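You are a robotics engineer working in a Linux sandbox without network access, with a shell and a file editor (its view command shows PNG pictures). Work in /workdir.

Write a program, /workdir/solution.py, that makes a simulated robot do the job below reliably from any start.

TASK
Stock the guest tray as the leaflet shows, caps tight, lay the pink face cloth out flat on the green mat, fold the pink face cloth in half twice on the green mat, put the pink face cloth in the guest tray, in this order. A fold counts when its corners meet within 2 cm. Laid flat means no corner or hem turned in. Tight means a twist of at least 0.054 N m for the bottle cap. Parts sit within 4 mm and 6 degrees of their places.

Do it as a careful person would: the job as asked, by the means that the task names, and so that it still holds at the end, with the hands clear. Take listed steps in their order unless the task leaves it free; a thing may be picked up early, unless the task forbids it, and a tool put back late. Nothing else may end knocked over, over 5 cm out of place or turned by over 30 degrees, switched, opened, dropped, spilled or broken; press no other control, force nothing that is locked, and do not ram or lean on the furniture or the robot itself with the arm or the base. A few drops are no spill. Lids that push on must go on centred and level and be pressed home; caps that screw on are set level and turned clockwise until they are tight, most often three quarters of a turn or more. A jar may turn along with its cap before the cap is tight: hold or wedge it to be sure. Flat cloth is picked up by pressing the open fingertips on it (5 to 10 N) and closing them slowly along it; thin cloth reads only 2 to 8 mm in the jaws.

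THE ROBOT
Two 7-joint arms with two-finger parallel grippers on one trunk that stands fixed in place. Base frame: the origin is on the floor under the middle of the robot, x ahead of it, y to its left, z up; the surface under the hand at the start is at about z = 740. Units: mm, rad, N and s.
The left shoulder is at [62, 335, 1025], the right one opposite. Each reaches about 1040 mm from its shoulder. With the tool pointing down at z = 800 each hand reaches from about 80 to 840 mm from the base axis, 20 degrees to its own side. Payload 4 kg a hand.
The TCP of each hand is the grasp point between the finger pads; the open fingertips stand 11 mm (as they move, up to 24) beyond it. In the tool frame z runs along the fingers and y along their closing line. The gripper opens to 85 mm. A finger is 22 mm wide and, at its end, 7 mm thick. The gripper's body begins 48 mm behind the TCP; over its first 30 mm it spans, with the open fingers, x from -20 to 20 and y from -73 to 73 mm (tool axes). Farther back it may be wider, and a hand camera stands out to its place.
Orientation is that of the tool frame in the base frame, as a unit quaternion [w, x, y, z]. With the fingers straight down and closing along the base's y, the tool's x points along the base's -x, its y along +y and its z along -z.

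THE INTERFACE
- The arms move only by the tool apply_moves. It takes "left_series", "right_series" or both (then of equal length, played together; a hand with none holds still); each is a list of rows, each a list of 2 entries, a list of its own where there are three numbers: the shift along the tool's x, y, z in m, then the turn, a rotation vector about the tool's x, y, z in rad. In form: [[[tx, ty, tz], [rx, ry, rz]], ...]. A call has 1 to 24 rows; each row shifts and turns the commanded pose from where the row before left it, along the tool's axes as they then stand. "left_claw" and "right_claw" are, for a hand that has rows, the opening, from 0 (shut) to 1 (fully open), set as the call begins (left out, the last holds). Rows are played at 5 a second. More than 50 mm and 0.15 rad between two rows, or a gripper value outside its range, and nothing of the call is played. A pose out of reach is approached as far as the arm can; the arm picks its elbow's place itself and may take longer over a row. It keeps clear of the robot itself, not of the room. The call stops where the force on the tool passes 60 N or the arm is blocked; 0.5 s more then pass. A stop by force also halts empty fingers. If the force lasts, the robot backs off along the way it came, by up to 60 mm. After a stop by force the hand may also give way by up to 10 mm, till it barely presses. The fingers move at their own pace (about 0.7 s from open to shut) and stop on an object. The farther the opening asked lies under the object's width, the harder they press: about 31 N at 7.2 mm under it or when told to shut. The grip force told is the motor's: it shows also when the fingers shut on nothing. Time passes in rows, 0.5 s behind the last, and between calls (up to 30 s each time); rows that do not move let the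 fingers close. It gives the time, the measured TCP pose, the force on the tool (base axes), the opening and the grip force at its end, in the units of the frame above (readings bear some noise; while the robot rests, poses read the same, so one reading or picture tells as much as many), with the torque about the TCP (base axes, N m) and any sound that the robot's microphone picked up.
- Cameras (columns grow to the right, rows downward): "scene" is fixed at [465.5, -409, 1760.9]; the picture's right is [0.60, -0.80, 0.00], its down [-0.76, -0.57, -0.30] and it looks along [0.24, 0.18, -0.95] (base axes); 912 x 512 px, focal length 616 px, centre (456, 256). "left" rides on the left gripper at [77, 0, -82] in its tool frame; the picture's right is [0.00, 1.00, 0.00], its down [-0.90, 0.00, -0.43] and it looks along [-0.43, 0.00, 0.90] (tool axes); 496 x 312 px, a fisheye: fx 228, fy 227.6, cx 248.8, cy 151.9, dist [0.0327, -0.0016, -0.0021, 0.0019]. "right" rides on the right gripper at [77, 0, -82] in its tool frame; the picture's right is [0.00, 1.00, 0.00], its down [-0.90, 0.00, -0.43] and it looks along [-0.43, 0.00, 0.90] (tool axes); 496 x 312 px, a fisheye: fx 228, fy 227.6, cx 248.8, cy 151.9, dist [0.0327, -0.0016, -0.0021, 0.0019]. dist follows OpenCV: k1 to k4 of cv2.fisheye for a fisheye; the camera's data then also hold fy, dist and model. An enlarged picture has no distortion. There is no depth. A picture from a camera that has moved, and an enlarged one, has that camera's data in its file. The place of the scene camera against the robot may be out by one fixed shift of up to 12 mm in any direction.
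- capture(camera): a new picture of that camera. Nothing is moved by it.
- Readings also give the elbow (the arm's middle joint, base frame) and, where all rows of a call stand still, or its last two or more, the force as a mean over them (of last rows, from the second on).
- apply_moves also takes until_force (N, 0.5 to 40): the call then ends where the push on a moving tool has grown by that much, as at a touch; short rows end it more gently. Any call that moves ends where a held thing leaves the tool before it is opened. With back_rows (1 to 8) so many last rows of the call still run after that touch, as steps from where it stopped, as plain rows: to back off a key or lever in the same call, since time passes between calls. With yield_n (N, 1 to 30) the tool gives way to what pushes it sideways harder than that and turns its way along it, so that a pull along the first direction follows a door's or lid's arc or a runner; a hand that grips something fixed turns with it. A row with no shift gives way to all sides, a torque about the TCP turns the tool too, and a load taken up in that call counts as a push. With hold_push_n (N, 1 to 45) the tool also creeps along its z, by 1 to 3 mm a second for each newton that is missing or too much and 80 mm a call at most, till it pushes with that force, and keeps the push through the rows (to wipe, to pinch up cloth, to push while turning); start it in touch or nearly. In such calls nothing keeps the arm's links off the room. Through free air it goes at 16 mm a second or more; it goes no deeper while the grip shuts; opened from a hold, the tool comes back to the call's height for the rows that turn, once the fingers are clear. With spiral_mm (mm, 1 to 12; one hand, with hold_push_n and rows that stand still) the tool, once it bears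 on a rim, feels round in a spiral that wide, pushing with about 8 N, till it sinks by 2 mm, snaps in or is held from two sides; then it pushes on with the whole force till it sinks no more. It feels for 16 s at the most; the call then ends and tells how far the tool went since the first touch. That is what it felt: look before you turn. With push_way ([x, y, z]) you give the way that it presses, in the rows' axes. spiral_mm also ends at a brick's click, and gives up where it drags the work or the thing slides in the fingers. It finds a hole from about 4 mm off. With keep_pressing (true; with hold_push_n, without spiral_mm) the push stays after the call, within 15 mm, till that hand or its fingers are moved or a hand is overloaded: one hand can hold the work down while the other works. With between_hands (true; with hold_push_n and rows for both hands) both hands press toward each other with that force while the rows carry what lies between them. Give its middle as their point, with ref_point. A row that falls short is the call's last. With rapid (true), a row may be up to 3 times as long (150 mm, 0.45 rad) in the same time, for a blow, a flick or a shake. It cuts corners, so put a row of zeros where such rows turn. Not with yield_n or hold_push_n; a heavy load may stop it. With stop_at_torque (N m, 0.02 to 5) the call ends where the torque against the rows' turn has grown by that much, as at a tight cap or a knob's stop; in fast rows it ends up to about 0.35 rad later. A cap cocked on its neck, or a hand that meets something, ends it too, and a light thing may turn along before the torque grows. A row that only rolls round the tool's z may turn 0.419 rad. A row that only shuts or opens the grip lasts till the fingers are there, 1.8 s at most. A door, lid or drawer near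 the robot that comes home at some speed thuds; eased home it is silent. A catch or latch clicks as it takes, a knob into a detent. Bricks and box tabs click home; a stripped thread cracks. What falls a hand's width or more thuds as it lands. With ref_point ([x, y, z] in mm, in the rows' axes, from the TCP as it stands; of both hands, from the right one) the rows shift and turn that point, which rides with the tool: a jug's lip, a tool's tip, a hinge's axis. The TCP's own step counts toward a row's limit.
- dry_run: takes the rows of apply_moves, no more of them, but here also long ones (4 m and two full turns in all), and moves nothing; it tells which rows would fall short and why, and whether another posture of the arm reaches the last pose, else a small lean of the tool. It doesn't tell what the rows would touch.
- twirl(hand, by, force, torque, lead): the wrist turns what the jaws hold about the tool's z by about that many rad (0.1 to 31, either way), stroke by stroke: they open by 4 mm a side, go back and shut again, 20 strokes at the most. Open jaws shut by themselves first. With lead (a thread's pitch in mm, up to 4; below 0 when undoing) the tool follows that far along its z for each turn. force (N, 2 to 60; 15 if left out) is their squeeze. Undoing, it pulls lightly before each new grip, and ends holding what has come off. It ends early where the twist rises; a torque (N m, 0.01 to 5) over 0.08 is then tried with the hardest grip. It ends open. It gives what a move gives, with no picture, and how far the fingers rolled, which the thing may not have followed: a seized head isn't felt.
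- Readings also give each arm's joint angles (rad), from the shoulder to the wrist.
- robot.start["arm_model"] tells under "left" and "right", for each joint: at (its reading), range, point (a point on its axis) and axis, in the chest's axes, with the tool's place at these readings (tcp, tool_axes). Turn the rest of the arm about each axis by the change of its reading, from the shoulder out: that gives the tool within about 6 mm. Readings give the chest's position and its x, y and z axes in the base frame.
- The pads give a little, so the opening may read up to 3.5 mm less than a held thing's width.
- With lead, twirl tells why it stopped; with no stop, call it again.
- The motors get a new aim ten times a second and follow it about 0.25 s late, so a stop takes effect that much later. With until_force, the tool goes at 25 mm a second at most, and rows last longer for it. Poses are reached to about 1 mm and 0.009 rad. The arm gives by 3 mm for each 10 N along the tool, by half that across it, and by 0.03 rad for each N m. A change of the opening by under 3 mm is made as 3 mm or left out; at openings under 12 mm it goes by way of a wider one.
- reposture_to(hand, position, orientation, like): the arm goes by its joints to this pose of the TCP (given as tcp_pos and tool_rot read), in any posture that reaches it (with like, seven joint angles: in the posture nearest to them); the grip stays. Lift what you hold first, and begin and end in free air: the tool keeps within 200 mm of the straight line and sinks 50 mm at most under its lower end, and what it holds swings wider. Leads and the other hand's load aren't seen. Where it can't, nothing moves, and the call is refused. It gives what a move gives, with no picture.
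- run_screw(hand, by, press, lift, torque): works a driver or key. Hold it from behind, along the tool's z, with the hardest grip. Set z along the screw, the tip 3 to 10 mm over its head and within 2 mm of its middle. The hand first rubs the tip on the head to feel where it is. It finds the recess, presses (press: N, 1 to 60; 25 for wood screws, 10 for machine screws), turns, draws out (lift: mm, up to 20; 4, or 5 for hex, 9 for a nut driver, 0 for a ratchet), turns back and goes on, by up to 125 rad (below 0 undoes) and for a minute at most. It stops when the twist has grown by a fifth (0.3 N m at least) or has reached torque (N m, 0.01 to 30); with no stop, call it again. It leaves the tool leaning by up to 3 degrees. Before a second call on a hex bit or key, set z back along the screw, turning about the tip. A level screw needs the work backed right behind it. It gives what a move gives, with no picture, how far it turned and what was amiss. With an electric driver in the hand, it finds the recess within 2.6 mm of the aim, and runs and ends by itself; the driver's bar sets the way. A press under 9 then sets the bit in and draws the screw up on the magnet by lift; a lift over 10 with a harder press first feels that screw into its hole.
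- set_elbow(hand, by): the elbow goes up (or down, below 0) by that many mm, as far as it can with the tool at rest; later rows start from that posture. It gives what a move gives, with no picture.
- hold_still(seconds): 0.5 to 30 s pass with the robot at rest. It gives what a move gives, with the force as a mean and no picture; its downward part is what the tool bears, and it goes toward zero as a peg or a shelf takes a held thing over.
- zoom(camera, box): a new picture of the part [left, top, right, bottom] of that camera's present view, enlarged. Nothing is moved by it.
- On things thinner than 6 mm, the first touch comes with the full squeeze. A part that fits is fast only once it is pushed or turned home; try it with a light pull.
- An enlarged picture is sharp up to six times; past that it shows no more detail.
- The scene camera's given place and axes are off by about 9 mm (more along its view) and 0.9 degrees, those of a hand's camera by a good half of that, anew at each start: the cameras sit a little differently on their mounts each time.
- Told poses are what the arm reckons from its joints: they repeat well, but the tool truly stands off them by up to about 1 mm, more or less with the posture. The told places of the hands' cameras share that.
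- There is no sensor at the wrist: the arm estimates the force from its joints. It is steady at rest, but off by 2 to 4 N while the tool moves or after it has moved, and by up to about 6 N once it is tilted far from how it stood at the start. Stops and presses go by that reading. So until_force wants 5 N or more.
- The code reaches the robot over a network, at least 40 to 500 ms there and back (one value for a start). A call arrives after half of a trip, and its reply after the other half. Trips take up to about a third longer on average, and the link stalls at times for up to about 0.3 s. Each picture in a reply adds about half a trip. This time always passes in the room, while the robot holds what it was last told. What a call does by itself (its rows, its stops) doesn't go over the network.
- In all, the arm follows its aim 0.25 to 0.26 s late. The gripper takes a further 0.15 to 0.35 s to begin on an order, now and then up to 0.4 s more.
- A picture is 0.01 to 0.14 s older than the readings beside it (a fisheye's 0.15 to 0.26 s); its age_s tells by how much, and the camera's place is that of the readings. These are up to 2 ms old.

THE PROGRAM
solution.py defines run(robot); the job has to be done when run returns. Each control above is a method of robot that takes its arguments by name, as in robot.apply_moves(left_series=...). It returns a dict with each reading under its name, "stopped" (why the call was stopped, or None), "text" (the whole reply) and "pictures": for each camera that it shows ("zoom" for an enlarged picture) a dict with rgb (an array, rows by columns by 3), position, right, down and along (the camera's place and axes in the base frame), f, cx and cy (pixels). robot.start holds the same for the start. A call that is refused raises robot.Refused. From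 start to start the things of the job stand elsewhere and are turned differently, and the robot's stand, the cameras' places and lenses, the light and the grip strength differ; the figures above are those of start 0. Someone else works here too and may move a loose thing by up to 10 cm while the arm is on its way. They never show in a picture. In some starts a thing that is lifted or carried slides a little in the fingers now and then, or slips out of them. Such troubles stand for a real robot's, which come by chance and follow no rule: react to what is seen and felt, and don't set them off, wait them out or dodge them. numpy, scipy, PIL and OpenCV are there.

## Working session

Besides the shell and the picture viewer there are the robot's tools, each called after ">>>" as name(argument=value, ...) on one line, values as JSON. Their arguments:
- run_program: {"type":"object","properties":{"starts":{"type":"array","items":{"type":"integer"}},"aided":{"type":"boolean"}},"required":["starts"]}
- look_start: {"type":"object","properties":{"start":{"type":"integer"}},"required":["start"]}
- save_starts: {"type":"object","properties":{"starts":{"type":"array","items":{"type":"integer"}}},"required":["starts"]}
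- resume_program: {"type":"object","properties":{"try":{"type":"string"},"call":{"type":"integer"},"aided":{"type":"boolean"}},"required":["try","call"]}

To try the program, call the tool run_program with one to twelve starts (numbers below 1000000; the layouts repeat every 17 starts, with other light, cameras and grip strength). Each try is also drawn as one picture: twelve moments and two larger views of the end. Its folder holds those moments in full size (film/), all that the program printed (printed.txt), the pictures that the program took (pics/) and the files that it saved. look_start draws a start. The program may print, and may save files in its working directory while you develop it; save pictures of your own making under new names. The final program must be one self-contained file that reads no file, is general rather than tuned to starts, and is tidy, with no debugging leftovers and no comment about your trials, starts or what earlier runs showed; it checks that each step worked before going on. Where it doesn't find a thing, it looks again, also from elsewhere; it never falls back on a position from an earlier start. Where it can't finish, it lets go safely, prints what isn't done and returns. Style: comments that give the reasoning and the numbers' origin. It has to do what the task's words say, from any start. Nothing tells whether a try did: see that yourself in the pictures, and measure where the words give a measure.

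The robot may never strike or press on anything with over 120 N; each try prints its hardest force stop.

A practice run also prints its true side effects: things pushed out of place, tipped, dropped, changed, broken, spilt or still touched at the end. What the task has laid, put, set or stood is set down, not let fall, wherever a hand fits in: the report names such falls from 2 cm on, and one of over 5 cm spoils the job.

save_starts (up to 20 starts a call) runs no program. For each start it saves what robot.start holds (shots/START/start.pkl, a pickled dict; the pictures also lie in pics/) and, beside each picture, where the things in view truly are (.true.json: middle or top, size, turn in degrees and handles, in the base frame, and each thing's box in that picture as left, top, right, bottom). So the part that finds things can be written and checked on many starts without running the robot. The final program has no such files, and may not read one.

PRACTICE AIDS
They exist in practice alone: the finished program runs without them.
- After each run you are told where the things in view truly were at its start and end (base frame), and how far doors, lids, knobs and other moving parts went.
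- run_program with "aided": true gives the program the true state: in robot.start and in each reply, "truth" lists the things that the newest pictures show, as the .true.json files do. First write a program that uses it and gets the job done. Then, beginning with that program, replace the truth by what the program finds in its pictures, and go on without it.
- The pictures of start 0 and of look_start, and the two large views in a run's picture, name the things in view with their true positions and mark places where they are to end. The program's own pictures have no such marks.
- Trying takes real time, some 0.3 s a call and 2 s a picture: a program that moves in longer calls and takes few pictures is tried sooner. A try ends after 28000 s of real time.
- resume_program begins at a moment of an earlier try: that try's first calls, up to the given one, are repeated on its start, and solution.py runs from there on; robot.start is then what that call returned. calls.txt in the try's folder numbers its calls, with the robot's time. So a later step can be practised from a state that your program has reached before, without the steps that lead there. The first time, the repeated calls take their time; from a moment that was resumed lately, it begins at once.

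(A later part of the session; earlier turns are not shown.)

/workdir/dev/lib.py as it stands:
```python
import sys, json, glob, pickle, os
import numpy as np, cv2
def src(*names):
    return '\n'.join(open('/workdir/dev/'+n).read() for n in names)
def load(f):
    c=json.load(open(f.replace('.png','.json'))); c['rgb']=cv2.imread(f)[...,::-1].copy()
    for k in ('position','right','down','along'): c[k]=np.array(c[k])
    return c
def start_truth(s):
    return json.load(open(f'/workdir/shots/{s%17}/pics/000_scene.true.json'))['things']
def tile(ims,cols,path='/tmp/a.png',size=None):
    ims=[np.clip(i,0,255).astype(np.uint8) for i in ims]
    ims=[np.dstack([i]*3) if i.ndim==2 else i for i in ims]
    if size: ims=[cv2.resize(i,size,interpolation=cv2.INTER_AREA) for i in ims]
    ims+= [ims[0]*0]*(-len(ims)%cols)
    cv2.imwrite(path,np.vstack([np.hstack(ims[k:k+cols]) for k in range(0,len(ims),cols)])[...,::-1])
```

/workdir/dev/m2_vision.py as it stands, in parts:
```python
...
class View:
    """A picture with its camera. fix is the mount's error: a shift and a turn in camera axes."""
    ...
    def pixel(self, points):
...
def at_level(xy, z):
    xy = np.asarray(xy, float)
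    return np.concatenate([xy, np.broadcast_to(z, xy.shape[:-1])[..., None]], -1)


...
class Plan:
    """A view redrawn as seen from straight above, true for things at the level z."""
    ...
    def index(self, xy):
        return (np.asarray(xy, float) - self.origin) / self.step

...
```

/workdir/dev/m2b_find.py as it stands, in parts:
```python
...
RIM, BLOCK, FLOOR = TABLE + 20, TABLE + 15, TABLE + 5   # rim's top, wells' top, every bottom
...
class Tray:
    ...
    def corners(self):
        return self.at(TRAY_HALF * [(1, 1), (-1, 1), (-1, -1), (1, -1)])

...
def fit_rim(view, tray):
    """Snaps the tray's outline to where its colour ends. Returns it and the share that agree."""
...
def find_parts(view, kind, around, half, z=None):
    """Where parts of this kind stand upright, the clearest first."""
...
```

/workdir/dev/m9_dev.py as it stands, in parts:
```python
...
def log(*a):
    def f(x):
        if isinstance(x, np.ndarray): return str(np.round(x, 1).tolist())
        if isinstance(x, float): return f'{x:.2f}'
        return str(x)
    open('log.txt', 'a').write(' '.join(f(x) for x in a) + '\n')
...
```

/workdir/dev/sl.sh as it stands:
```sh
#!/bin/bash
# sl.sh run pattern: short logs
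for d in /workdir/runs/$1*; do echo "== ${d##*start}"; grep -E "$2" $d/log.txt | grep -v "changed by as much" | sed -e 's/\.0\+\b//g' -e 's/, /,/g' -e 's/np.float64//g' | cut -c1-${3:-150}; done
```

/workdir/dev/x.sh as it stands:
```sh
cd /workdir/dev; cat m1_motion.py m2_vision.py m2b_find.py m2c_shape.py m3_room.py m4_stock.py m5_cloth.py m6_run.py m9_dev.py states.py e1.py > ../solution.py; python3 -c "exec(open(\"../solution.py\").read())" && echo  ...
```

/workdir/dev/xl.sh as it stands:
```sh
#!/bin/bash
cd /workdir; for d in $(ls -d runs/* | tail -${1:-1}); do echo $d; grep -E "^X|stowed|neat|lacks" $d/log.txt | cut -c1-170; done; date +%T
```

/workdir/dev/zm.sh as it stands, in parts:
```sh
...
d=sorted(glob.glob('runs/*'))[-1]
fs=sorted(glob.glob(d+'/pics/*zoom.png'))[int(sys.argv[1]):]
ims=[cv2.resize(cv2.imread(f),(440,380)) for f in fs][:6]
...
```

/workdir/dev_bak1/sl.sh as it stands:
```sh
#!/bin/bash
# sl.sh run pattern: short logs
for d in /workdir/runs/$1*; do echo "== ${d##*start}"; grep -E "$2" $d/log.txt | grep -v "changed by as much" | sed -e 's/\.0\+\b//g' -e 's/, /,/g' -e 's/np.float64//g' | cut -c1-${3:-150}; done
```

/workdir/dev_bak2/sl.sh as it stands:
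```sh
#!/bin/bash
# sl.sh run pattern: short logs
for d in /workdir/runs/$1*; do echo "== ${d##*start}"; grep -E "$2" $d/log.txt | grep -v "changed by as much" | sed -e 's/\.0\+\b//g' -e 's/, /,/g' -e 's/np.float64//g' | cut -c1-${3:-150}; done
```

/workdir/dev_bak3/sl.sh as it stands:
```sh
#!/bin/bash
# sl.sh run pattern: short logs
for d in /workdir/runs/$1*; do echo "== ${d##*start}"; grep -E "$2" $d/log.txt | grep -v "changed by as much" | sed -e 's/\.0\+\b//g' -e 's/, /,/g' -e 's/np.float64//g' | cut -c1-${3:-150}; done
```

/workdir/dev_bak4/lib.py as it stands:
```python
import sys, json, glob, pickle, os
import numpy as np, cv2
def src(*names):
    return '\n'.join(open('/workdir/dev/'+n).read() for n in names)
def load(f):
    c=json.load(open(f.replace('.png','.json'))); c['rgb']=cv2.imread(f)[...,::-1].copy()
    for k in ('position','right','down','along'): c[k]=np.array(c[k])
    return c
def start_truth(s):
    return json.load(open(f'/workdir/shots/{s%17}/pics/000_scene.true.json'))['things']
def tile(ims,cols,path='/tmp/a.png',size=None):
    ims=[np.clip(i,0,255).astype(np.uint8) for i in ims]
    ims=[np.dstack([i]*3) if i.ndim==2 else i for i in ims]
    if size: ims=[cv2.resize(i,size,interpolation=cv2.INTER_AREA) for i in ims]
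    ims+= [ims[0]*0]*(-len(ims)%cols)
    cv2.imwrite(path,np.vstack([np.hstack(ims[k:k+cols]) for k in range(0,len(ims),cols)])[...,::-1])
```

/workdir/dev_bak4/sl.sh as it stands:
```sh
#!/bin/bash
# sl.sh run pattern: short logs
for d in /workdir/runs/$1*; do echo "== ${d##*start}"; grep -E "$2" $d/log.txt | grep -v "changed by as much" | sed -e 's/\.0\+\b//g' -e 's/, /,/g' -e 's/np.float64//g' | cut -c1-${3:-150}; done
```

>>> run_program(starts=[290,296,297,298,299,302,303,305])

```text
start 290: the program ran to its end; ended at 738 s after 468 calls; force stops 0; side effects: none; picture: runs/057_start290/film.png
truly, at the start (base frame, mm): guest tray middle [461.0, -379.0, 750.0], turned -162.0 degrees; little shampoo bottle middle [396.0, -449.0, 780.0], turned -162.0 degrees; little lotion bottle middle [490.0, -418.0, 780.0], turned -162.0 degrees; round soap middle [374.0, -364.0, 757.0], turned -162.0 degrees; bottle cap middle [434.0, -388.0, 753.0], turned -162.0 degrees; bottle cap middle [464.0, -325.0, 753.0], turned -162.0 degrees; pink face cloth middle [770.0, -436.0, 761.0], its own corners [[791.0, -364.0, 743.0], [716.0, -425.0, 743.0], [737.0, -574.0, 743.0], [875.0, -385.0, 744.0]], 35% lying open; green mat top [640.0, -115.0, 740.0], turned -90.0 degrees; guest tray inside top [429.0, -390.0, 745.0], turned -162.0 degrees; yellow t-shirt middle [624.0, 154.0, 763.0], its own corners (two of the hem, then the upper outer ends) [[535.0, 135.0, 742.0], [605.0, 76.0, 755.0], [679.0, 67.0, 751.0], [589.0, 256.0, 741.0]], the middle of its top edge [731.0, 122.0, 754.0], 24% lying open
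truly, at the end (base frame, mm): guest tray middle [464.0, -375.0, 750.0], turned -163.0 degrees; little shampoo bottle middle [570.0, -405.0, 780.0], turned -163.0 degrees; little lotion bottle middle [555.0, -355.0, 780.0], turned -161.0 degrees; round soap middle [538.0, -299.0, 757.0], turned -163.0 degrees; bottle cap middle [570.0, -405.0, 814.0], turned 17.0 degrees; bottle cap middle [555.0, -355.0, 814.0], turned 19.0 degrees; pink face cloth middle [439.0, -381.0, 761.0], its own corners [[517.0, -425.0, 753.0], [515.0, -427.0, 759.0], [514.0, -424.0, 778.0], [506.0, -422.0, 750.0]], 25% lying open; green mat top [640.0, -115.0, 740.0], turned -90.0 degrees; guest tray inside top [432.0, -385.0, 745.0], turned -163.0 degrees; folded blue t-shirt middle [611.0, 394.0, 770.0], turned -89.0 degrees; folded blue t-shirt middle [607.0, 387.0, 750.0], turned -91.0 degrees; yellow t-shirt middle [624.0, 154.0, 763.0], its own corners (two of the hem, then the upper outer ends) [[535.0, 135.0, 742.0], [605.0, 76.0, 755.0], [679.0, 67.0, 751.0], [589.0, 256.0, 741.0]], the middle of its top edge [731.0, 122.0, 754.0], 24% lying open
Done.

start 296: the program ran to its end; ended at 849 s after 469 calls; force stops 0; side effects: none; picture: runs/057_start296/film.png
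truly, at the start (base frame, mm): guest tray middle [532.0, -358.0, 750.0], turned 97.0 degrees; little shampoo bottle middle [477.0, -281.0, 780.0], turned 97.0 degrees; little lotion bottle middle [488.0, -379.0, 780.0], turned 97.0 degrees; round soap middle [564.0, -276.0, 757.0], turned 97.0 degrees; bottle cap middle [529.0, -330.0, 753.0], turned 97.0 degrees; bottle cap middle [584.0, -372.0, 753.0], turned 97.0 degrees; pink face cloth middle [756.0, -453.0, 760.0], its own corners [[775.0, -377.0, 747.0], [700.0, -442.0, 743.0], [732.0, -596.0, 743.0], [850.0, -390.0, 744.0]], 35% lying open; green mat top [640.0, -165.0, 740.0], turned -90.0 degrees; guest tray inside top [528.0, -325.0, 745.0], turned 97.0 degrees; yellow t-shirt middle [624.0, 104.0, 763.0], its own corners (two of the hem, then the upper outer ends) [[535.0, 85.0, 742.0], [605.0, 26.0, 755.0], [679.0, 17.0, 751.0], [589.0, 206.0, 741.0]], the middle of its top edge [731.0, 72.0, 754.0], 24% lying open
truly, at the end (base frame, mm): guest tray middle [533.0, -354.0, 750.0], turned 96.0 degrees; little shampoo bottle middle [484.0, -451.0, 780.0], turned 96.0 degrees; little lotion bottle middle [536.0, -445.0, 780.0], turned 96.0 degrees; round soap middle [594.0, -439.0, 757.0], turned 97.0 degrees; bottle cap middle [536.0, -445.0, 814.0], turned -84.0 degrees; bottle cap middle [484.0, -451.0, 814.0], turned -84.0 degrees; pink face cloth middle [526.0, -313.0, 760.0], its own corners [[578.0, -236.0, 750.0], [587.0, -250.0, 760.0], [583.0, -249.0, 774.0], [582.0, -248.0, 748.0]], 25% lying open; green mat top [640.0, -165.0, 740.0], turned -90.0 degrees; guest tray inside top [529.0, -320.0, 745.0], turned 96.0 degrees; folded blue t-shirt middle [611.0, 344.0, 770.0], turned -89.0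 degrees; folded blue t-shirt middle [607.0, 337.0, 750.0], turned -91.0 degrees; yellow t-shirt middle [624.0, 104.0, 763.0], its own corners (two of the hem, then the upper outer ends) [[535.0, 85.0, 742.0], [605.0, 26.0, 755.0], [679.0, 17.0, 751.0], [589.0, 206.0, 741.0]], the middle of its top edge [731.0, 72.0, 754.0], 24% lying open
Done.

start 297: the program ran to its end; ended at 751 s after 464 calls; force stops 0; side effects: none; picture: runs/057_start297/film.png
truly, at the start (base frame, mm): guest tray middle [483.0, -411.0, 750.0], turned -170.0 degrees; little shampoo bottle middle [409.0, -470.0, 780.0], turned -170.0 degrees; little lotion bottle middle [507.0, -453.0, 780.0], turned -170.0 degrees; round soap middle [399.0, -383.0, 757.0], turned -170.0 degrees; bottle cap middle [456.0, -415.0, 753.0], turned -170.0 degrees; bottle cap middle [494.0, -358.0, 753.0], turned -170.0 degrees; pink face cloth middle [725.0, -435.0, 761.0], its own corners [[732.0, -355.0, 743.0], [670.0, -432.0, 743.0], [713.0, -575.0, 743.0], [801.0, -370.0, 744.0]], 34% lying open; green mat top [640.0, -115.0, 740.0], turned -90.0 degrees; guest tray inside top [450.0, -416.0, 745.0], turned -170.0 degrees; yellow t-shirt middle [624.0, 154.0, 763.0], its own corners (two of the hem, then the upper outer ends) [[535.0, 135.0, 742.0], [605.0, 76.0, 755.0], [679.0, 67.0, 751.0], [589.0, 256.0, 741.0]], the middle of its top edge [731.0, 122.0, 754.0], 24% lying open
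truly, at the end (base frame, mm): guest tray middle [485.0, -411.0, 750.0], turned -170.0 degrees; little shampoo bottle middle [586.0, -454.0, 780.0], turned -169.0 degrees; little lotion bottle middle [578.0, -402.0, 780.0], turned -169.0 degrees; round soap middle [567.0, -344.0, 757.0], turned -170.0 degrees; bottle cap middle [586.0, -454.0, 814.0], turned 11.0 degrees; bottle cap middle [578.0, -402.0, 814.0], turned 11.0 degrees; pink face cloth middle [452.0, -417.0, 761.0], its own corners [[529.0, -460.0, 761.0], [526.0, -464.0, 767.0], [523.0, -462.0, 785.0], [518.0, -458.0, 748.0]], 24% lying open; green mat top [640.0, -115.0, 740.0], turned -90.0 degrees; guest tray inside top [452.0, -416.0, 745.0], turned -170.0 degrees; folded blue t-shirt middle [611.0, 394.0, 770.0], turned -89.0 degrees; folded blue t-shirt middle [607.0, 387.0, 750.0], turned -91.0 degrees; yellow t-shirt middle [624.0, 154.0, 763.0], its own corners (two of the hem, then the upper outer ends) [[535.0, 135.0, 742.0], [605.0, 76.0, 755.0], [679.0, 67.0, 751.0], [589.0, 256.0, 741.0]], the middle of its top edge [731.0, 122.0, 754.0], 24% lying open
Done.

start 298: the program ran to its end; ended at 765 s after 470 calls; force stops 0; side effects: none; picture: runs/057_start298/film.png
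truly, at the start (base frame, mm): guest tray middle [541.0, -324.0, 750.0], turned -171.0 degrees; little shampoo bottle middle [466.0, -383.0, 780.0], turned -171.0 degrees; little lotion bottle middle [564.0, -367.0, 780.0], turned -171.0 degrees; round soap middle [457.0, -296.0, 757.0], turned -171.0 degrees; bottle cap middle [513.0, -329.0, 753.0], turned -171.0 degrees; bottle cap middle [553.0, -272.0, 753.0], turned -171.0 degrees; pink face cloth middle [789.0, -379.0, 762.0], its own corners [[808.0, -309.0, 743.0], [733.0, -378.0, 743.0], [788.0, -521.0, 743.0], [858.0, -311.0, 749.0]], 33% lying open; green mat top [640.0, -115.0, 740.0], turned -90.0 degrees; guest tray inside top [508.0, -329.0, 745.0], turned -171.0 degrees
truly, at the end (base frame, mm): guest tray middle [543.0, -321.0, 750.0], turned -172.0 degrees; little shampoo bottle middle [644.0, -367.0, 780.0], turned -172.0 degrees; little lotion bottle middle [635.0, -315.0, 780.0], turned -171.0 degrees; round soap middle [625.0, -256.0, 757.0], turned -172.0 degrees; bottle cap middle [644.0, -367.0, 814.0], turned 9.0 degrees; bottle cap middle [635.0, -315.0, 814.0], turned 8.0 degrees; pink face cloth middle [508.0, -324.0, 760.0], its own corners [[582.0, -374.0, 754.0], [587.0, -375.0, 759.0], [578.0, -377.0, 770.0], [582.0, -374.0, 748.0]], 25% lying open; green mat top [640.0, -115.0, 740.0], turned -90.0 degrees; guest tray inside top [510.0, -326.0, 745.0], turned -172.0 degrees; folded blue t-shirt middle [611.0, 394.0, 770.0], turned -89.0 degrees; folded blue t-shirt middle [607.0, 387.0, 750.0], turned -91.0 degrees; yellow t-shirt middle [624.0, 154.0, 763.0], its own corners (two of the hem, then the upper outer ends) [[535.0, 135.0, 742.0], [605.0, 76.0, 755.0], [679.0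, 67.0, 751.0], [589.0, 256.0, 741.0]], the middle of its top edge [731.0, 122.0, 754.0], 24% lying open
Done.

start 299: the program ran to its end; ended at 831 s after 487 calls; force stops 0; side effects: none; picture: runs/057_start299/film.png
truly, at the start (base frame, mm): guest tray middle [485.0, -407.0, 750.0], turned 104.0 degrees; little shampoo bottle middle [420.0, -338.0, 780.0], turned 104.0 degrees; little lotion bottle middle [444.0, -434.0, 780.0], turned 104.0 degrees; round soap middle [505.0, -321.0, 757.0], turned 104.0 degrees; bottle cap middle [478.0, -380.0, 753.0], turned 104.0 degrees; bottle cap middle [538.0, -414.0, 753.0], turned 104.0 degrees; pink face cloth middle [805.0, -405.0, 762.0], its own corners [[806.0, -327.0, 746.0], [753.0, -410.0, 743.0], [825.0, -545.0, 743.0], [881.0, -325.0, 744.0]], 33% lying open; green mat top [640.0, -115.0, 740.0], turned -90.0 degrees; guest tray inside top [476.0, -374.0, 745.0], turned 104.0 degrees; yellow t-shirt middle [624.0, 154.0, 763.0], its own corners (two of the hem, then the upper outer ends) [[535.0, 135.0, 742.0], [605.0, 76.0, 755.0], [679.0, 67.0, 751.0], [589.0, 256.0, 741.0]], the middle of its top edge [731.0, 122.0, 754.0], 24% lying open
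truly, at the end (base frame, mm): guest tray middle [483.0, -404.0, 750.0], turned 103.0 degrees; little shampoo bottle middle [447.0, -507.0, 780.0], turned 103.0 degrees; little lotion bottle middle [496.0, -495.0, 780.0], turned 104.0 degrees; round soap middle [555.0, -482.0, 757.0], turned 104.0 degrees; bottle cap middle [496.0, -495.0, 814.0], turned -75.0 degrees; bottle cap middle [447.0, -507.0, 814.0], turned -76.0 degrees; pink face cloth middle [473.0, -367.0, 761.0], its own corners [[516.0, -288.0, 751.0], [527.0, -294.0, 754.0], [527.0, -298.0, 777.0], [515.0, -298.0, 748.0]], 25% lying open; green mat top [640.0, -115.0, 740.0], turned -90.0 degrees; guest tray inside top [475.0, -371.0, 745.0], turned 103.0 degrees; folded blue t-shirt middle [611.0, 394.0, 770.0], turned -89.0 degrees; folded blue t-shirt middle [607.0, 387.0, 750.0], turned -91.0 degrees; yellow t-shirt middle [624.0, 154.0, 763.0], its own corners (two of the hem, then the upper outer ends) [[535.0, 135.0, 742.0], [605.0, 76.0, 755.0], [679.0, 67.0, 751.0], [589.0, 256.0, 741.0]], the middle of its top edge [731.0, 122.0, 754.0], 24% lying open
Done.

start 302: the program ran to its end; ended at 860 s after 475 calls; force stops 0; side effects: none; picture: runs/057_start302/film.png
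truly, at the start (base frame, mm): guest tray middle [487.0, -390.0, 750.0], turned 56.0 degrees; little shampoo bottle middle [495.0, -295.0, 780.0], turned 56.0 degrees; little lotion bottle middle [440.0, -377.0, 780.0], turned 56.0 degrees; round soap middle [565.0, -348.0, 757.0], turned 56.0 degrees; bottle cap middle [503.0, -366.0, 753.0], turned 56.0 degrees; bottle cap middle [517.0, -434.0, 753.0], turned 56.0 degrees; pink face cloth middle [771.0, -438.0, 761.0], its own corners [[801.0, -369.0, 745.0], [718.0, -425.0, 743.0], [734.0, -575.0, 743.0], [873.0, -388.0, 744.0]], 34% lying open; green mat top [640.0, -115.0, 740.0], turned -90.0 degrees; guest tray inside top [506.0, -362.0, 745.0], turned 56.0 degrees; yellow t-shirt middle [624.0, 155.0, 763.0], its own corners (two of the hem, then the upper outer ends) [[535.0, 135.0, 742.0], [605.0, 76.0, 755.0], [679.0, 67.0, 751.0], [589.0, 256.0, 741.0]], the middle of its top edge [731.0, 122.0, 754.0], 24% lying open
truly, at the end (base frame, mm): guest tray middle [490.0, -388.0, 750.0], turned 55.0 degrees; little shampoo bottle middle [389.0, -428.0, 780.0], turned 56.0 degrees; little lotion bottle middle [432.0, -459.0, 780.0], turned 57.0 degrees; round soap middle [480.0, -492.0, 757.0], turned 55.0 degrees; bottle cap middle [432.0, -459.0, 814.0], turned -123.0 degrees; bottle cap middle [389.0, -428.0, 814.0], turned -123.0 degrees; pink face cloth middle [510.0, -355.0, 759.0], its own corners [[601.0, -336.0, 752.0], [603.0, -341.0, 756.0], [596.0, -346.0, 773.0], [593.0, -337.0, 748.0]], 26% lying open; green mat top [640.0, -115.0, 740.0], turned -90.0 degrees; guest tray inside top [509.0, -360.0, 745.0], turned 55.0 degrees; folded blue t-shirt middle [611.0, 394.0, 770.0], turned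 -89.0 degrees; folded blue t-shirt middle [607.0, 387.0, 750.0], turned -91.0 degrees; yellow t-shirt middle [624.0, 155.0, 763.0], its own corners (two of the hem, then the upper outer ends) [[535.0, 135.0, 742.0], [605.0, 76.0, 755.0], [679.0, 67.0, 751.0], [589.0, 256.0, 741.0]], the middle of its top edge [731.0, 122.0, 754.0], 24% lying open
Done.

start 303: the program ran to its end; ended at 962 s after 523 calls; force stops 0; side effects: none; picture: runs/057_start303/film.png
truly, at the start (base frame, mm): guest tray middle [450.0, -359.0, 750.0], turned 151.0 degrees; little shampoo bottle middle [355.0, -359.0, 780.0], turned 151.0 degrees; little lotion bottle middle [441.0, -407.0, 780.0], turned 151.0 degrees; round soap middle [402.0, -285.0, 757.0], turned 151.0 degrees; bottle cap middle [425.0, -345.0, 753.0], turned 151.0 degrees; bottle cap middle [492.0, -325.0, 753.0], turned 151.0 degrees; pink face cloth middle [819.0, -380.0, 762.0], its own corners [[859.0, -324.0, 743.0], [769.0, -362.0, 743.0], [776.0, -517.0, 743.0], [925.0, -341.0, 744.0]], 33% lying open; green mat top [640.0, -115.0, 740.0], turned -90.0 degrees; guest tray inside top [420.0, -343.0, 745.0], turned 151.0 degrees; yellow t-shirt middle [624.0, 155.0, 763.0], its own corners (two of the hem, then the upper outer ends) [[535.0, 135.0, 742.0], [605.0, 76.0, 755.0], [679.0, 67.0, 751.0], [589.0, 256.0, 741.0]], the middle of its top edge [731.0, 122.0, 754.0], 24% lying open
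truly, at the end (base frame, mm): guest tray middle [451.0, -355.0, 750.0], turned 151.0 degrees; little shampoo bottle middle [503.0, -452.0, 780.0], turned 152.0 degrees; little lotion bottle middle [528.0, -406.0, 780.0], turned 152.0 degrees; round soap middle [557.0, -353.0, 757.0], turned 151.0 degrees; bottle cap middle [503.0, -452.0, 814.0], turned -28.0 degrees; bottle cap middle [528.0, -406.0, 814.0], turned -28.0 degrees; pink face cloth middle [429.0, -341.0, 760.0], its own corners [[459.0, -425.0, 751.0], [454.0, -430.0, 756.0], [449.0, -427.0, 767.0], [451.0, -421.0, 748.0]], 25% lying open; green mat top [640.0, -115.0, 740.0], turned -90.0 degrees; guest tray inside top [422.0, -339.0, 745.0], turned 151.0 degrees; folded blue t-shirt middle [611.0, 394.0, 770.0], turned -89.0 degrees; folded blue t-shirt middle [607.0, 387.0, 750.0], turned -91.0 degrees; yellow t-shirt middle [624.0, 155.0, 763.0], its own corners (two of the hem, then the upper outer ends) [[535.0, 135.0, 742.0], [605.0, 76.0, 755.0], [679.0, 67.0, 751.0], [589.0, 256.0, 741.0]], the middle of its top edge [731.0, 122.0, 754.0], 24% lying open
Done.

start 305: the program ran to its end; ended at 753 s after 480 calls; force stops 0; side effects: none; picture: runs/057_start305/film.png
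truly, at the start (base frame, mm): guest tray middle [482.0, -415.0, 750.0], turned -126.0 degrees; little shampoo bottle middle [470.0, -509.0, 780.0], turned -126.0 degrees; little lotion bottle middle [529.0, -429.0, 780.0], turned -126.0 degrees; round soap middle [403.0, -453.0, 757.0], turned -126.0 degrees; bottle cap middle [465.0, -438.0, 753.0], turned -126.0 degrees; bottle cap middle [454.0, -369.0, 753.0], turned -126.0 degrees; pink face cloth middle [749.0, -421.0, 762.0], its own corners [[758.0, -341.0, 744.0], [696.0, -420.0, 743.0], [755.0, -561.0, 743.0], [831.0, -351.0, 744.0]], 33% lying open; green mat top [640.0, -115.0, 740.0], turned -90.0 degrees; guest tray inside top [462.0, -442.0, 745.0], turned -126.0 degrees; yellow t-shirt middle [624.0, 155.0, 763.0], its own corners (two of the hem, then the upper outer ends) [[535.0, 135.0, 742.0], [605.0, 76.0, 755.0], [679.0, 67.0, 751.0], [589.0, 256.0, 741.0]], the middle of its top edge [731.0, 122.0, 754.0], 24% lying open
truly, at the end (base frame, mm): guest tray middle [486.0, -413.0, 750.0], turned -127.0 degrees; little shampoo bottle middle [590.0, -375.0, 780.0], turned -125.0 degrees; little lotion bottle middle [549.0, -344.0, 780.0], turned -125.0 degrees; round soap middle [500.0, -308.0, 757.0], turned -134.0 degrees; bottle cap middle [590.0, -375.0, 814.0], turned 55.0 degrees; bottle cap middle [549.0, -344.0, 814.0], turned 55.0 degrees; pink face cloth middle [463.0, -431.0, 759.0], its own corners [[556.0, -420.0, 751.0], [556.0, -423.0, 758.0], [550.0, -429.0, 780.0], [548.0, -427.0, 748.0]], 26% lying open; green mat top [640.0, -115.0, 740.0], turned -90.0 degrees; guest tray inside top [466.0, -440.0, 745.0], turned -127.0 degrees; folded blue t-shirt middle [611.0,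 394.0, 770.0], turned -89.0 degrees; folded blue t-shirt middle [607.0, 387.0, 750.0], turned -91.0 degrees; yellow t-shirt middle [624.0, 155.0, 763.0], its own corners (two of the hem, then the upper outer ends) [[535.0, 135.0, 742.0], [605.0, 76.0, 755.0], [679.0, 67.0, 751.0], [589.0, 256.0, 741.0]], the middle of its top edge [731.0, 122.0, 754.0], 24% lying open
Done.
```

```bash
cd /workdir; cp solution.py /workdir/dev_bak4/solution_057.py; bash dev/sl.sh 057 'soap|lowered|neat|stowed|^holds|^tow|lacks|held|amiss|slide|!' 110 | grep -v "^{" | grep -v "row 1'" | awk '/^==/{printf "\n%s ",$0;next}{printf "%s; ",$0}' | sed -e 's/  */ /g' | cut -c1-1500; echo; grep -n "" runs/057_start305/trace.txt | awk -F'[/\\]]' '$2>470 && $2<525' | sed -e 's/, /,/g' -e 's/\.0\b//g' | cut -c1-170
```

```text
== 290 lowered [0.6,-0.3,0.2,-0.1,0.1,0.2]; lowered [0.5,0.5,0.3,0.2,0.2,0]; lowered [-0.1,-0.3,-0.7,-0.5,-0,0.2]; lowered [-0.2,-0.5,-0.7,-0.2,0.2,0]; sight soap [0.6,0.4]; lowered [0.8,-0.1,-0.7,0,0.2,-0.3]; sight soap [1.4,-0.3]; slide [0,0] -16; holds False 0.35 []; tow right [851.9,-398] False; holds False 0.49 [((0.78),15,0,(0,0)),((0.04),75,180,(0,1)),((0.01),49,180,(0,0))]; neat? 0 [-0.8,-2.2,-6.3,1.7] 5.32; neat? 0 [3.2,2.5,1.2,-0.5] 2.90; neat? 1 [2,6.7,-1.7,2.7] 5.79; neat? 2 [0.6,4.9,-0.6,-1.2] 3.68; slide [-1.9,4.7] 14.76; held 12; stowed? -4.92 [-7.7,-7.1]; neat? 2 [2.9,4.1,0.9,-0.3] 6.82; amiss set(); 
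== 296 lowered [-0.8,0.6,0.4,0,-0.1,0.1]; lowered [0.1,0.5,0.1,0,-0.2,-0]; lowered [0.1,-0.1,-0.3,-0.3,-0.3,-0]; lowered [0.2,0.5,-0.7,0.1,-0.1,0.2]; sight soap [0.2,1.1]; lowered [0,0.9,0.3,0.2,0.1,-0.5]; sight soap [-0.1,-1.4]; slide [0,-120] 0; holds False 0.34 []; tow right [830.9,-409.8] False; holds False 0.50 [((0.66),15,0,(0,0)),((0.03),76,180,(0,1)),((0.04),49,180,(0,0)),((0.02),48,0,(0,0)),((0.02),; neat? 0 [-5.1,-3.9,-5.7,-2.1] 4.43; neat? 0 [-1.6,-0.9,-3.4,-5.1] 3.32; neat? 1 [-2.5,1,-6.2,-2.2] 3.16; neat? 2 [1.4,6.4,-1.3,-6.7] 5.72; slide [1.8,122.3] 0.11; held 11.50; stowed? -7.92 [3.9,2.8]; neat? 2 [0.7,-16.4,0.9,8.5] 7.34; amiss set(); 
== 297 lowered [0.4,-0,-0.7,-0,-0.1,0.1]; lowered [-0.1,0,-0.3,0.3,0.1,-0.1]; lowered [-0.3,0.7,-0.2,-0.2,-0.1,0.4]; lowered [-0,0.4,-0.1,0.2,0.2,0]; sight soap [1,0.3]; lowered [0.1,-0.2,-0.4,0.4,0.2,0]; sight soap [-0.7,-0.2]; holds False 0.33 []; tow right [790.9,-392.7] False; holds False 0.47 [((0.04),14,0,(0,0))]; neat? 0 [-0.7,-0.3,-2.9,-0.2] 4.33; neat? 0 [2.6,2.1,1.9,-0.8] 2.99; neat? 1 [1.3,9.6,-4.5,2.6] 4.79; neat? 2 [1,4.4,-1.2,-2.6] 3.44; held 12.80; stowed? -7.20 [1.2,-6.6]; neat? 2 [0.5,5,-3.2,-1] 6.64; amiss set(); 
== 298 lowered [-0,0.2,0.5,-0.2,0,-0.2]; lowered [0.5,-0.3,0.6,0.2,0.4,-0.2]; lowered [0.4,0.6,-0.4,-0,0.1,-0.1]; lowered [-0.2,0.2,-0.4,0.4,-0.4,0.2]; sight soap [-0.5,0.2]; lowered [-0.4,0.1,-0.4,-0.1,-0.2,-0]; sight soap [-1.6,-1]; slide [0,-70] 0; holds False 0.32 []; tow right [847.7,-333] False; holds False 0.41 [((0.13),16,0,(0,0)),((0.03),27,0,(0,0)),((0.01),76,180,(0,1))]; neat? 0 [-1.6,-3.9,-5,0.5] 4.92; neat? 0 [1.8,1.2,1.7,-0.6] 2.77; neat? 1 [-2.4,0.1,-3.2,3.4] 3.11; neat? 2 [1.3,5.5,-0.3,-1.4] 4.22; slide [0.1,71] -0.25; held 11.20; stowed? -10.80 [0.8,-4.2]; neat? 2 [3.9,1.9,-0.4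,-1.9] 6.99; amiss set(); 
== 299 slide [0,50] 0; lowered [-0.1,-0.4,-0.9,0.2,0,-0.1]; lowered [0.4,-0.1,0.6,-0.1,-0.1,0.1]; lowered [0.4,0.4,-0.6,0.3,-0.3,0.3]; lowered [-0.3,0.4,0.3,-0.2,-0.1,-0.2]; sight soap [-0.2,0.5]; lowered [0.2,-0.4,0.3,-0.1,0.3,0.2]; sight soap [-0.3,-1.6]; slide [0,-70] -8; holds False 0.32 []; tow right [865.1,-346.6] False; holds False 0.46 [((0.72),15,0,(0,0)),((0.03),74,180,(0,1)),((0.03),62,0,(0,0)),((0.01),48,0,(0,0))]; neat? 0 [-3,-2.2,-2.3,-0.6] 4.33; neat? 0 [1.7,0.5,-1.1,-3] 4.54; neat? 1 [1.4,5.7,-2.2,-0.2] 4.16; neat? 2 [-2.9,5,-0.3,-3] 3.93; slide [-1.2,24.3] 7.54; held 11.70; stowed? -8.03 [2.7,3]; neat? 2 [2.6,-4.1,2.1,-0] 8.32; amiss set(); 
== 302 lowered [0.1,-0.9,1.1,0.1,0.2,-0.2]; lowered [0.4,-0.4,-0.2,-0.2,0.5,-0]; lowered [0.5,-0.2,0,-0.3,-0.1,0]; ! 360.70 ['the right tool went since the first touch: [0.9,-1.8,-0.7]']; lowered [1,-1.1,-1,1.3,0.1,0.4]; sight soap [1.3,0.6]; lowered [0,-0.1,0.6,0.1,0.2,0.2]; sight soap [-0.2,1.5]; slide [0,-20] -40; holds False 0.34 []; tow right [850.4,-402.8] False; holds False 0.42 [((0.03),13,0,(0,0))]; neat? 0 [-4.8,-4.1,-5.9,0.1] 4.68; neat? 0 [1,0.2,-1.4,-2.8] 3.68; neat? 1 [0.8,3.2,-1.2,1.6] 3.48; neat? 2 [-2,5.6,-2.5,-2.5] 3.64; slide [-1.2,25.2] 39.24; held 11.70; stowed? -6.66 [3.7,5.6]; neat? 2 [2.1,-2.6,2.5,0.9] 6.82; amiss set(); 
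== 303 lowered [-0.7,-0.7,-0.1,-0.1,-0.2,-0.4]; lowered [-0.6,-0.2,0.8,-0.3,0.1,0.2]; ! 197 ['the right tool went since the first touch: [-1.3,-2,-0.7]']; lowered [-0.7,-2.3,-1.4,-0.4,0.2,0.3]; lowered [0.1,0.7,-0.4,-0.2,0.1,0.2]; sight soap [-0.5,-0.3]; lowered [0.2,0.5,0.2,-0.3,0,0.2]; sight soap [-4.4,2.4]; slide [0,-30] 24; holds False 0.33 []; tow right [902,-350.1] False; holds False 0.49 [((0.04),39,0,(0,0)),((0.04),16,0,(0,0)),((0.01),59,180,(0,0))]; holds True 0.64 [((0.4),63,0,(0,0)),((0.05),47,0,(0,0)),((0.01),78,180,(1,1)),((0.02),26,0,(0,0)),((0.01),30,0; neat? 0 [-4.1,-4.6,-5.3,1.4] 4.10; neat? 0 [1.3,0.4,1.4,0.6] 2.88; neat? 1 [-3.7,2.5,-2.8,1.7] 4.46; neat? 2 [-0.1,3.7,2.2,-1.3] 5.28; slide [1.6,35.8] -23.65; held 11.20; stowed? -10.99 [-3.8,-4.2]; neat? 2 [5.1,2.6,-2.5,2.3] 7.63; amiss {'soap','shampoo'}; amiss {'soap','shampoo'}; amiss {'soap','shampoo'}; amiss set(); 
== 305 lowered [-0.6,-0.5,-0.5,0,-0.1,0]; lowered [-0.7,0.2,-0.2,-0,-0,-0.2]; lowered [0.4,0,-1,-0,-0.3,0.3]; lowered [0.4,0.1,-0.4,0,-0.1,-0.2]; sight soap [-1,-0]; lowered [0,-0.2,-0.6,-0.3,-0,-0.1]; sight soap [0.5,-0.6]; slide [0,-20] -24; holds False 0.33 []; tow right [814.2,-370.9] False; holds False 0.53 [((0.72),16,0,(0,0)),((0.03),75,180,(0,1))]; neat? 0 [-1.7,-3.2,-8.3,-0.5] 5.14; neat? 0 [0.5,0.2,-0.9,-2] 3.36; neat? 1 [0.9,5.8,-3.2,-0.7] 4.05; neat? 2 [-2.3,5.4,-0.2,-2.5] 2.93; slide [-2,24.5] 23.02; held 11.90; stowed? 1.78 [-4.9,-10.2]; neat? 2 [1.1,1.7,4.8,-2.5] 6.08; amiss set(); 

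258:[847/471.4] apply r [404.8,-450.8,775.7,-36.8,-0.1,0.3] F [1,-0.2,-0.2] Tz 0.11 w 58.9 0.2 E [274,-375,1384]  
259:[850/473.2] apply r [404.7,-450.9,755.6,-36.8,-0.1,0.3] F [0.2,0.3,0.3] Tz 0.25 w 58.9 0 E [290,-382,1373] {'until_force': 8} 
260:[851/474.2] apply r [405.5,-452.7,757.3,-36.8,0.1,-0.1] F [0.5,0.4,-0.1] Tz 0.05 w 58.9 0.1 E [289,-381,1374]  
261:[853/475.2] apply r [406,-453.6,757.3,-36.4,0.1,-0.1] F [0,0.3,-0.3] Tz 0.01 w 58.9 0 E [289,-381,1374]  
262:[854/476.2] apply r [405.3,-453.4,756.4,-36.4,-0.1,0.3] F [0.3,-0.7,0.6] Tz 0.04 w 58.9 0 E [290,-384,1373]  
263:[856/477.9] apply r [405.3,-453.4,756.6,-36.4,-0.1,0.3] F [0.4,-0.3,0.7] Tz 0.02 w 44 32.9 E [290,-384,1373]  
264:[861/480.5] apply r [498.2,-309.9,770.7,-36.4,-0.1,0.3] F [0.2,-1.9,0.2] Tz 0 w 43.5 31.9 E [314,-281,1357]  
265:[863/481.5] apply r [498,-309.9,770.9,-36.8,0.1,-0] F [-0.4,-1.7,-0.8] Tz 0.08 w 43.5 33.1 E [313,-279,1357]  
266:[865/482.7] apply r [499.3,-310.5,771.5,-36.3,0.1,-0] F [0.7,-1.4,-0.5] Tz 0.03 w 43.5 32.5 E [313,-279,1357]  
267:[866/483.7] apply r [498.6,-309.7,771.4,-36.8,0.1,-0] F [0.3,-0.8,0.8] Tz 0.08 w 43.5 32.3 E [313,-278,1357]  
268:[871/486.5] apply r [498.7,-310.3,756.4,-36.8,-0,-0.1] F [0.3,-1.4,4.6] Tz 0.23 w 43.5 32.5 E [323,-279,1349] {'until_force': 6} 
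269:[875/487.9] apply r [498.5,-310.3,756.4,-36.8,-0,-0.1] F [0.2,-0.4,0.2] Tz 0.21 w 52.4 0 E [323,-279,1349]  
270:[876/489.5] apply r [498.2,-310.1,839.6,-36.8,-0,-0.1] F [0.8,-0.7,-0.9] Tz -0.19 w 52.4 0 E [269,-281,1387]  
271:[878/490.9] apply r [478.1,-294.6,833.9,-36.8,-0,-0.1] F [-0.6,-0.4,-0.3] Tz 0.1 w 59.7 0.1 E [258,-275,1392]  
272:[879/491.7] apply r [478,-294.7,834.3,-36.8,-0,-0.1] F [-0.7,-0.3,-0.4] Tz 0.08 w 59.7 0.1 E [258,-275,1392]  
273:[882/493.8] apply r [485.7,-415.5,919.4,-11.7,-0.1,0.1] F [0.2,-0.6,-1.7] Tz 0.03 w 85.3 0.1 E [226,-340,1411]  
274:[883/494.6] apply r [485.8,-415.7,919.6,-11.3,-0.1,0] F [0.3,-0.8,-1.6] Tz 0.06 w 85.3 0.1 E [226,-340,1412]  
275:[888/498.1] apply r [430,-337.3,778.2,53.4,-0.2,-0.2] F [-0.2,0.3,0.1] Tz 0.1 w 24 0 E [276,-348,1385]  
276:[891/500.3] apply r [430.9,-338,748.1,53.4,-0.2,-0.2] F [-0.1,-0.9,0.6] Tz 0.14 w 23.5 0.1 E [302,-348,1368] {'until_force': 8} 
277:[893/501.5] apply r [430.8,-337.9,748.2,53.2,-0.1,-0.2] F [-0.7,-0.2,0.4] Tz 0.02 w 4.9 31.1 E [302,-348,1369]  
278:[897/503.2] apply r [467,-342.4,748.6,29.8,-0.3,0.1] F [-2.1,-0.3,-0.2] Tz 0.29 w 5.1 30.9 E [318,-329,1358]  
279:[899/504.6] apply r [467,-342.4,748.6,29.3,-0.3,0.1] F [-0.1,-0.5,-0.3] Tz 0.1 w 24 0.1 E [318,-328,1358]  
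280:[901/506.4] apply r [466.9,-341.8,868.3,29.3,-0.3,0.1] F [0.6,-0.2,-0.9] Tz -0.04 w 24 0.1 E [232,-326,1409]  
281:[903/508.6] apply r [485.5,-435.5,919.7,-14,-0.1,-0.1] F [0.4,0.7,0] Tz -0.11 w 85.3 0 E [231,-338,1409]  
282:[904/509.4] apply r [485.5,-435.6,919.8,-13.9,-0.1,-0.2] F [0.5,0.8,0.1] Tz -0.1 w 85.3 0 E [231,-338,1409]  
283:[907/510.8] apply l [330.3,290.4,969.9,-8.4,-0.1,0.1] F [-0.2,0.7,-0.4] Tz 0.05 w 85.3 0 E [55,340,1445]  
284:[910/513.1] apply r [721.8,-437.8,1097.5,0.2,13.7,0] F [-0.3,-0.7,-0.2] Tz 0 w 85.3 0.1 E [351,-372,1326]  
285:[911/514] apply r [722,-437.9,1097.4,0.2,13.7,0] F [0.1,-0.5,-0.5] Tz -0.04 w 85.3 0 E [351,-372,1326]  
286:[915/517] apply r [778.8,-405.1,966.7,79.3,12.8,-4] F [0.6,-1.1,0.5] Tz 0.15 w 46.4 0 E [392,-354,1283]  
287:[918/519.6] apply r [821.9,-378.6,810.3,140.7,7.8,-6.6] F [-0.3,-0.8,-1.6] Tz 0.27 w 46.4 0 E [463,-344,1147]  
288:[925/523.4] apply r [822.3,-378.6,743.6,140.6,8,-6.6] F [0.3,0,1.4] Tz 0.12 w 46.4 0.1 E [467,-345,1130] {'until_force': 12} 
289:[929/524.6] apply r [822.9,-378.9,742.7,140.6,8,-6.6] F [-0.9,-0.5,5.1] Tz 0.12 w 46.4 0.8 E [468,-345,1127] {'hold_push_n': 7} 
```

View /workdir/runs/057_start305/film.png

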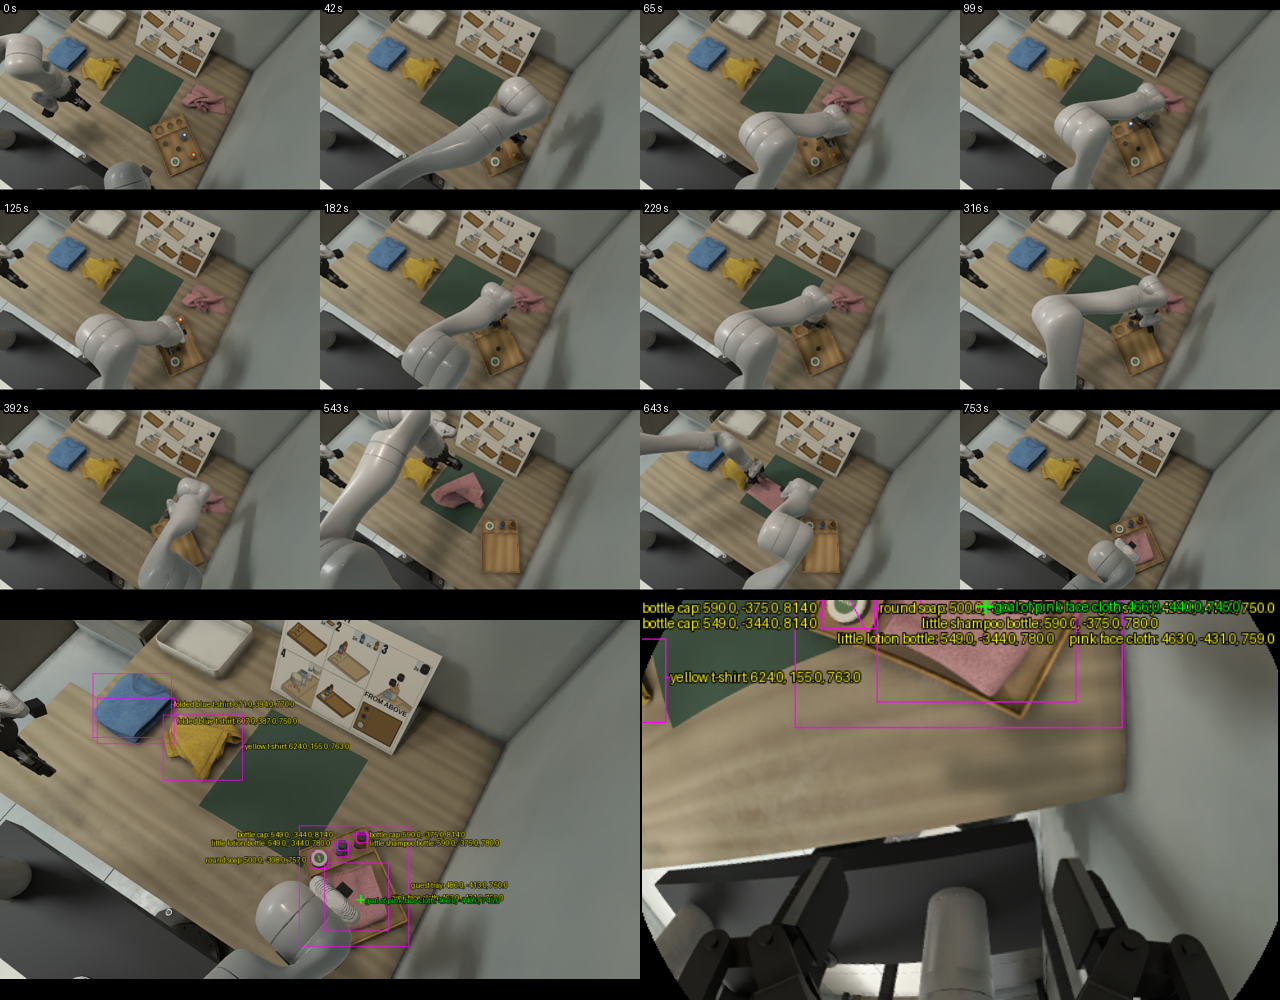

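```bash
cd /workdir; grep -E "^tray|^fix|slide|amiss" runs/057_start303/log.txt | cut -c1-60 | tr '\n' ';'; echo; grep -E "^fix" runs/057*/log.txt; cat > /tmp/s1.py <<'E'
import sys; sys.path.insert(0,'/workdir/dev')
from lib import *
exec(src('m1_motion.py','m2_vision.py','m2b_find.py'))
def fixof(d):
    l=[x for x in open(d+'/log.txt') if x.startswith('fix')][0]
    return np.array(json.loads(l[l.index('['):l.index(']')+1]))/10
d='/workdir/runs/057_start305'; fix=fixof(d); ims=[]
for f in sorted(glob.glob(d+'/pics/*zoom.png')):
    v=View(load(f),fix)
    if v.place[2]>1050: continue
    for g in ((404,-453),(499,-310),(530,-335)):
        ps=find_parts(v,'soap',np.array(g,float),40.)
        if ps:
            p=Plan(v,ps[0],26,FLOOR+24,0.2); im=np.ascontiguousarray(p.rgb.transpose(1,0,2)[::-1,::-1]); cv2.putText(im,f[-12:-9],(2,14),0,.5,(255,255,0),1); ims.append(im); break
print(len(ims)); tile(ims[-14:],7)
E
python3 /tmp/s1.py
```

```text
fix [-18.0, -2.0, -18.0, 3.0, 0.0, 1.0] 20 0.10;tray [450.5, -359.3] 150.80 0.99 [];tray [450.0, -359.2] 150.78 0.76 [];tray [450.0, -358.9] 150.81 0.77 [];tray [449.9, -359.2] 150.83 0.77 [];tray [450.2, -359.4] 150.78 0.95 [];tray [449.9, -359.1] 150.81 0.77 [];tray [451.4, -359.6] 150.84 0.81 [];tray [457.0, -362.1] 150.94 0.72 [];tray [456.7, -361.8] 150.90 0.72 [];slide [0.0, -30.0] 24.00;tray [455.6, -393.5] 174.50 0.60 [];tray [455.1, -393.6] 174.56 0.60 [];slide [1.6, 35.8] -23.65;tray [455.0, -357.5] 151.12 0.73 [];tray [455.0, -357.6] 151.13 0.73 [];tray [455.3, -358.0] 151.15 0.68 [];amiss {'soap', 'shampoo'};tray [455.0, -357.8] 151.09 0.73 [];amiss {'soap', 'shampoo'};tray [455.1, -358.4] 151.17 0.60 [];amiss {'soap', 'shampoo'};tray [451.2, -355.5] 151.11 0.92 [];amiss set();
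runs/057_start290/log.txt:fix [0.0, 25.0, 11.0, -0.0, -2.0, -0.0] 20 0.08
runs/057_start296/log.txt:fix [-25.0, -18.0, -10.0, 7.0, -2.0, -1.0] 19 0.10
runs/057_start297/log.txt:fix [-42.0, 0.0, -9.0, 4.0, 2.0, 1.0] 20 0.08
runs/057_start298/log.txt:fix [15.0, 27.0, -11.0, -1.0, 2.0, 1.0] 19 0.09
runs/057_start299/log.txt:fix [15.0, -3.0, -18.0, 6.0, -1.0, -0.0] 19 0.09
runs/057_start302/log.txt:fix [-50.0, -31.0, 33.0, 2.0, 7.0, 2.0] 20 0.08
runs/057_start303/log.txt:fix [-18.0, -2.0, -18.0, 3.0, 0.0, 1.0] 20 0.10
runs/057_start305/log.txt:fix [42.0, -29.0, 97.0, 3.0, 1.0, 1.0] 20 0.06
15
```

View /tmp/a.png

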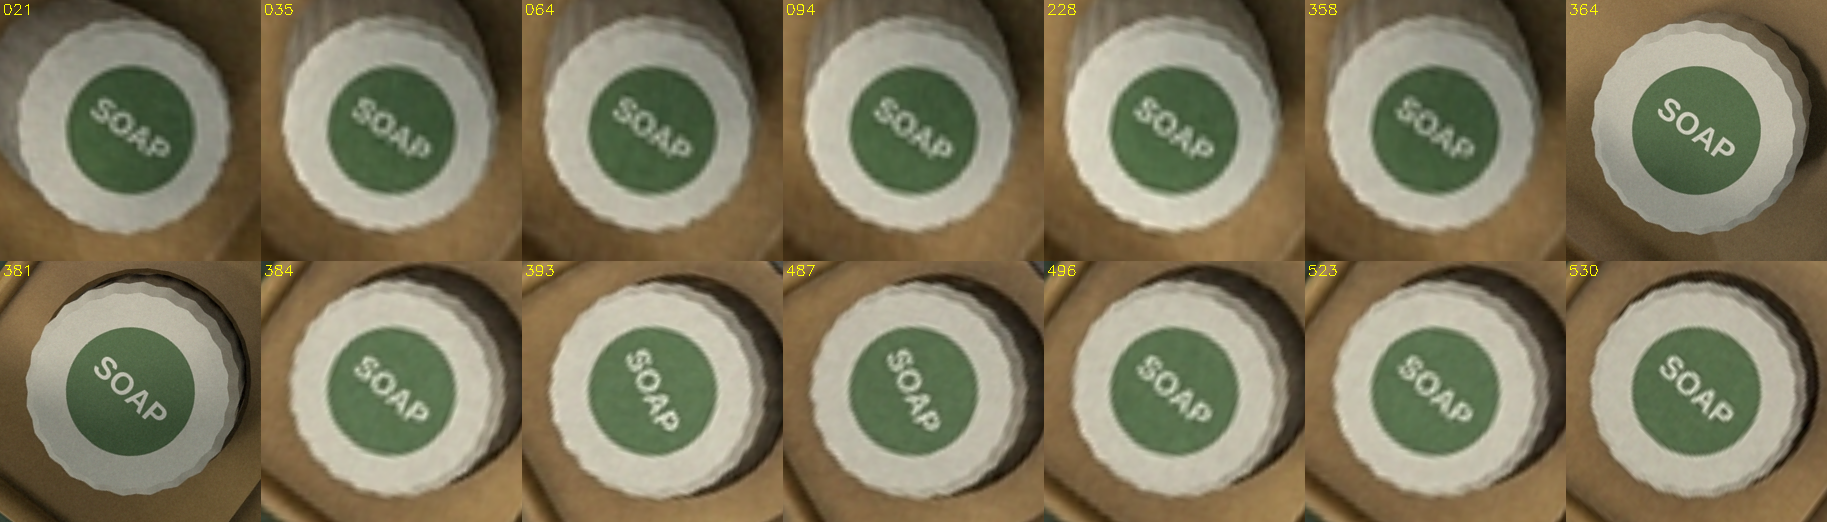

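```bash
cd /workdir; cat > /tmp/s2.py <<'E'
import sys; sys.path.insert(0,'/workdir/dev')
from lib import *
exec(src('m1_motion.py','m2_vision.py','m2b_find.py'))
def fixof(d):
    l=[x for x in open(d+'/log.txt') if x.startswith('fix')][0]
    return np.array(json.loads(l[l.index('['):l.index(']')+1]))/10
d='/workdir/runs/057_start303'; fix=fixof(d); ims=[]
fs=sorted(glob.glob(d+'/pics/*zoom.png'))
for f in fs[-4:][::3]:
    v=View(load(f),fix); t,a=fit_rim(v,Tray((455,-358),151)); print(f[-12:],t.middle,t.yaw,a)
    im=np.clip(v.rgb*1.3,0,255).astype(np.uint8).copy()
    for tr,c in ((t,(255,0,0)),(Tray((451,-355),151),(0,255,255))):
        for z in (RIM-1,): cv2.polylines(im,[np.round(v.pixel(at_level(tr.corners(),z))).astype(np.int32)],True,c,1)
    ims.append(cv2.resize(im,(760,760)))
tile(ims,2)
E
python3 /tmp/s2.py
```

```text
565_zoom.png [ 455.52885655 -357.94891128] 151.08280361543018 0.6916666666666667
575_zoom.png [ 451.20412022 -355.26752459] 151.06654843156173 0.9166666666666666
```

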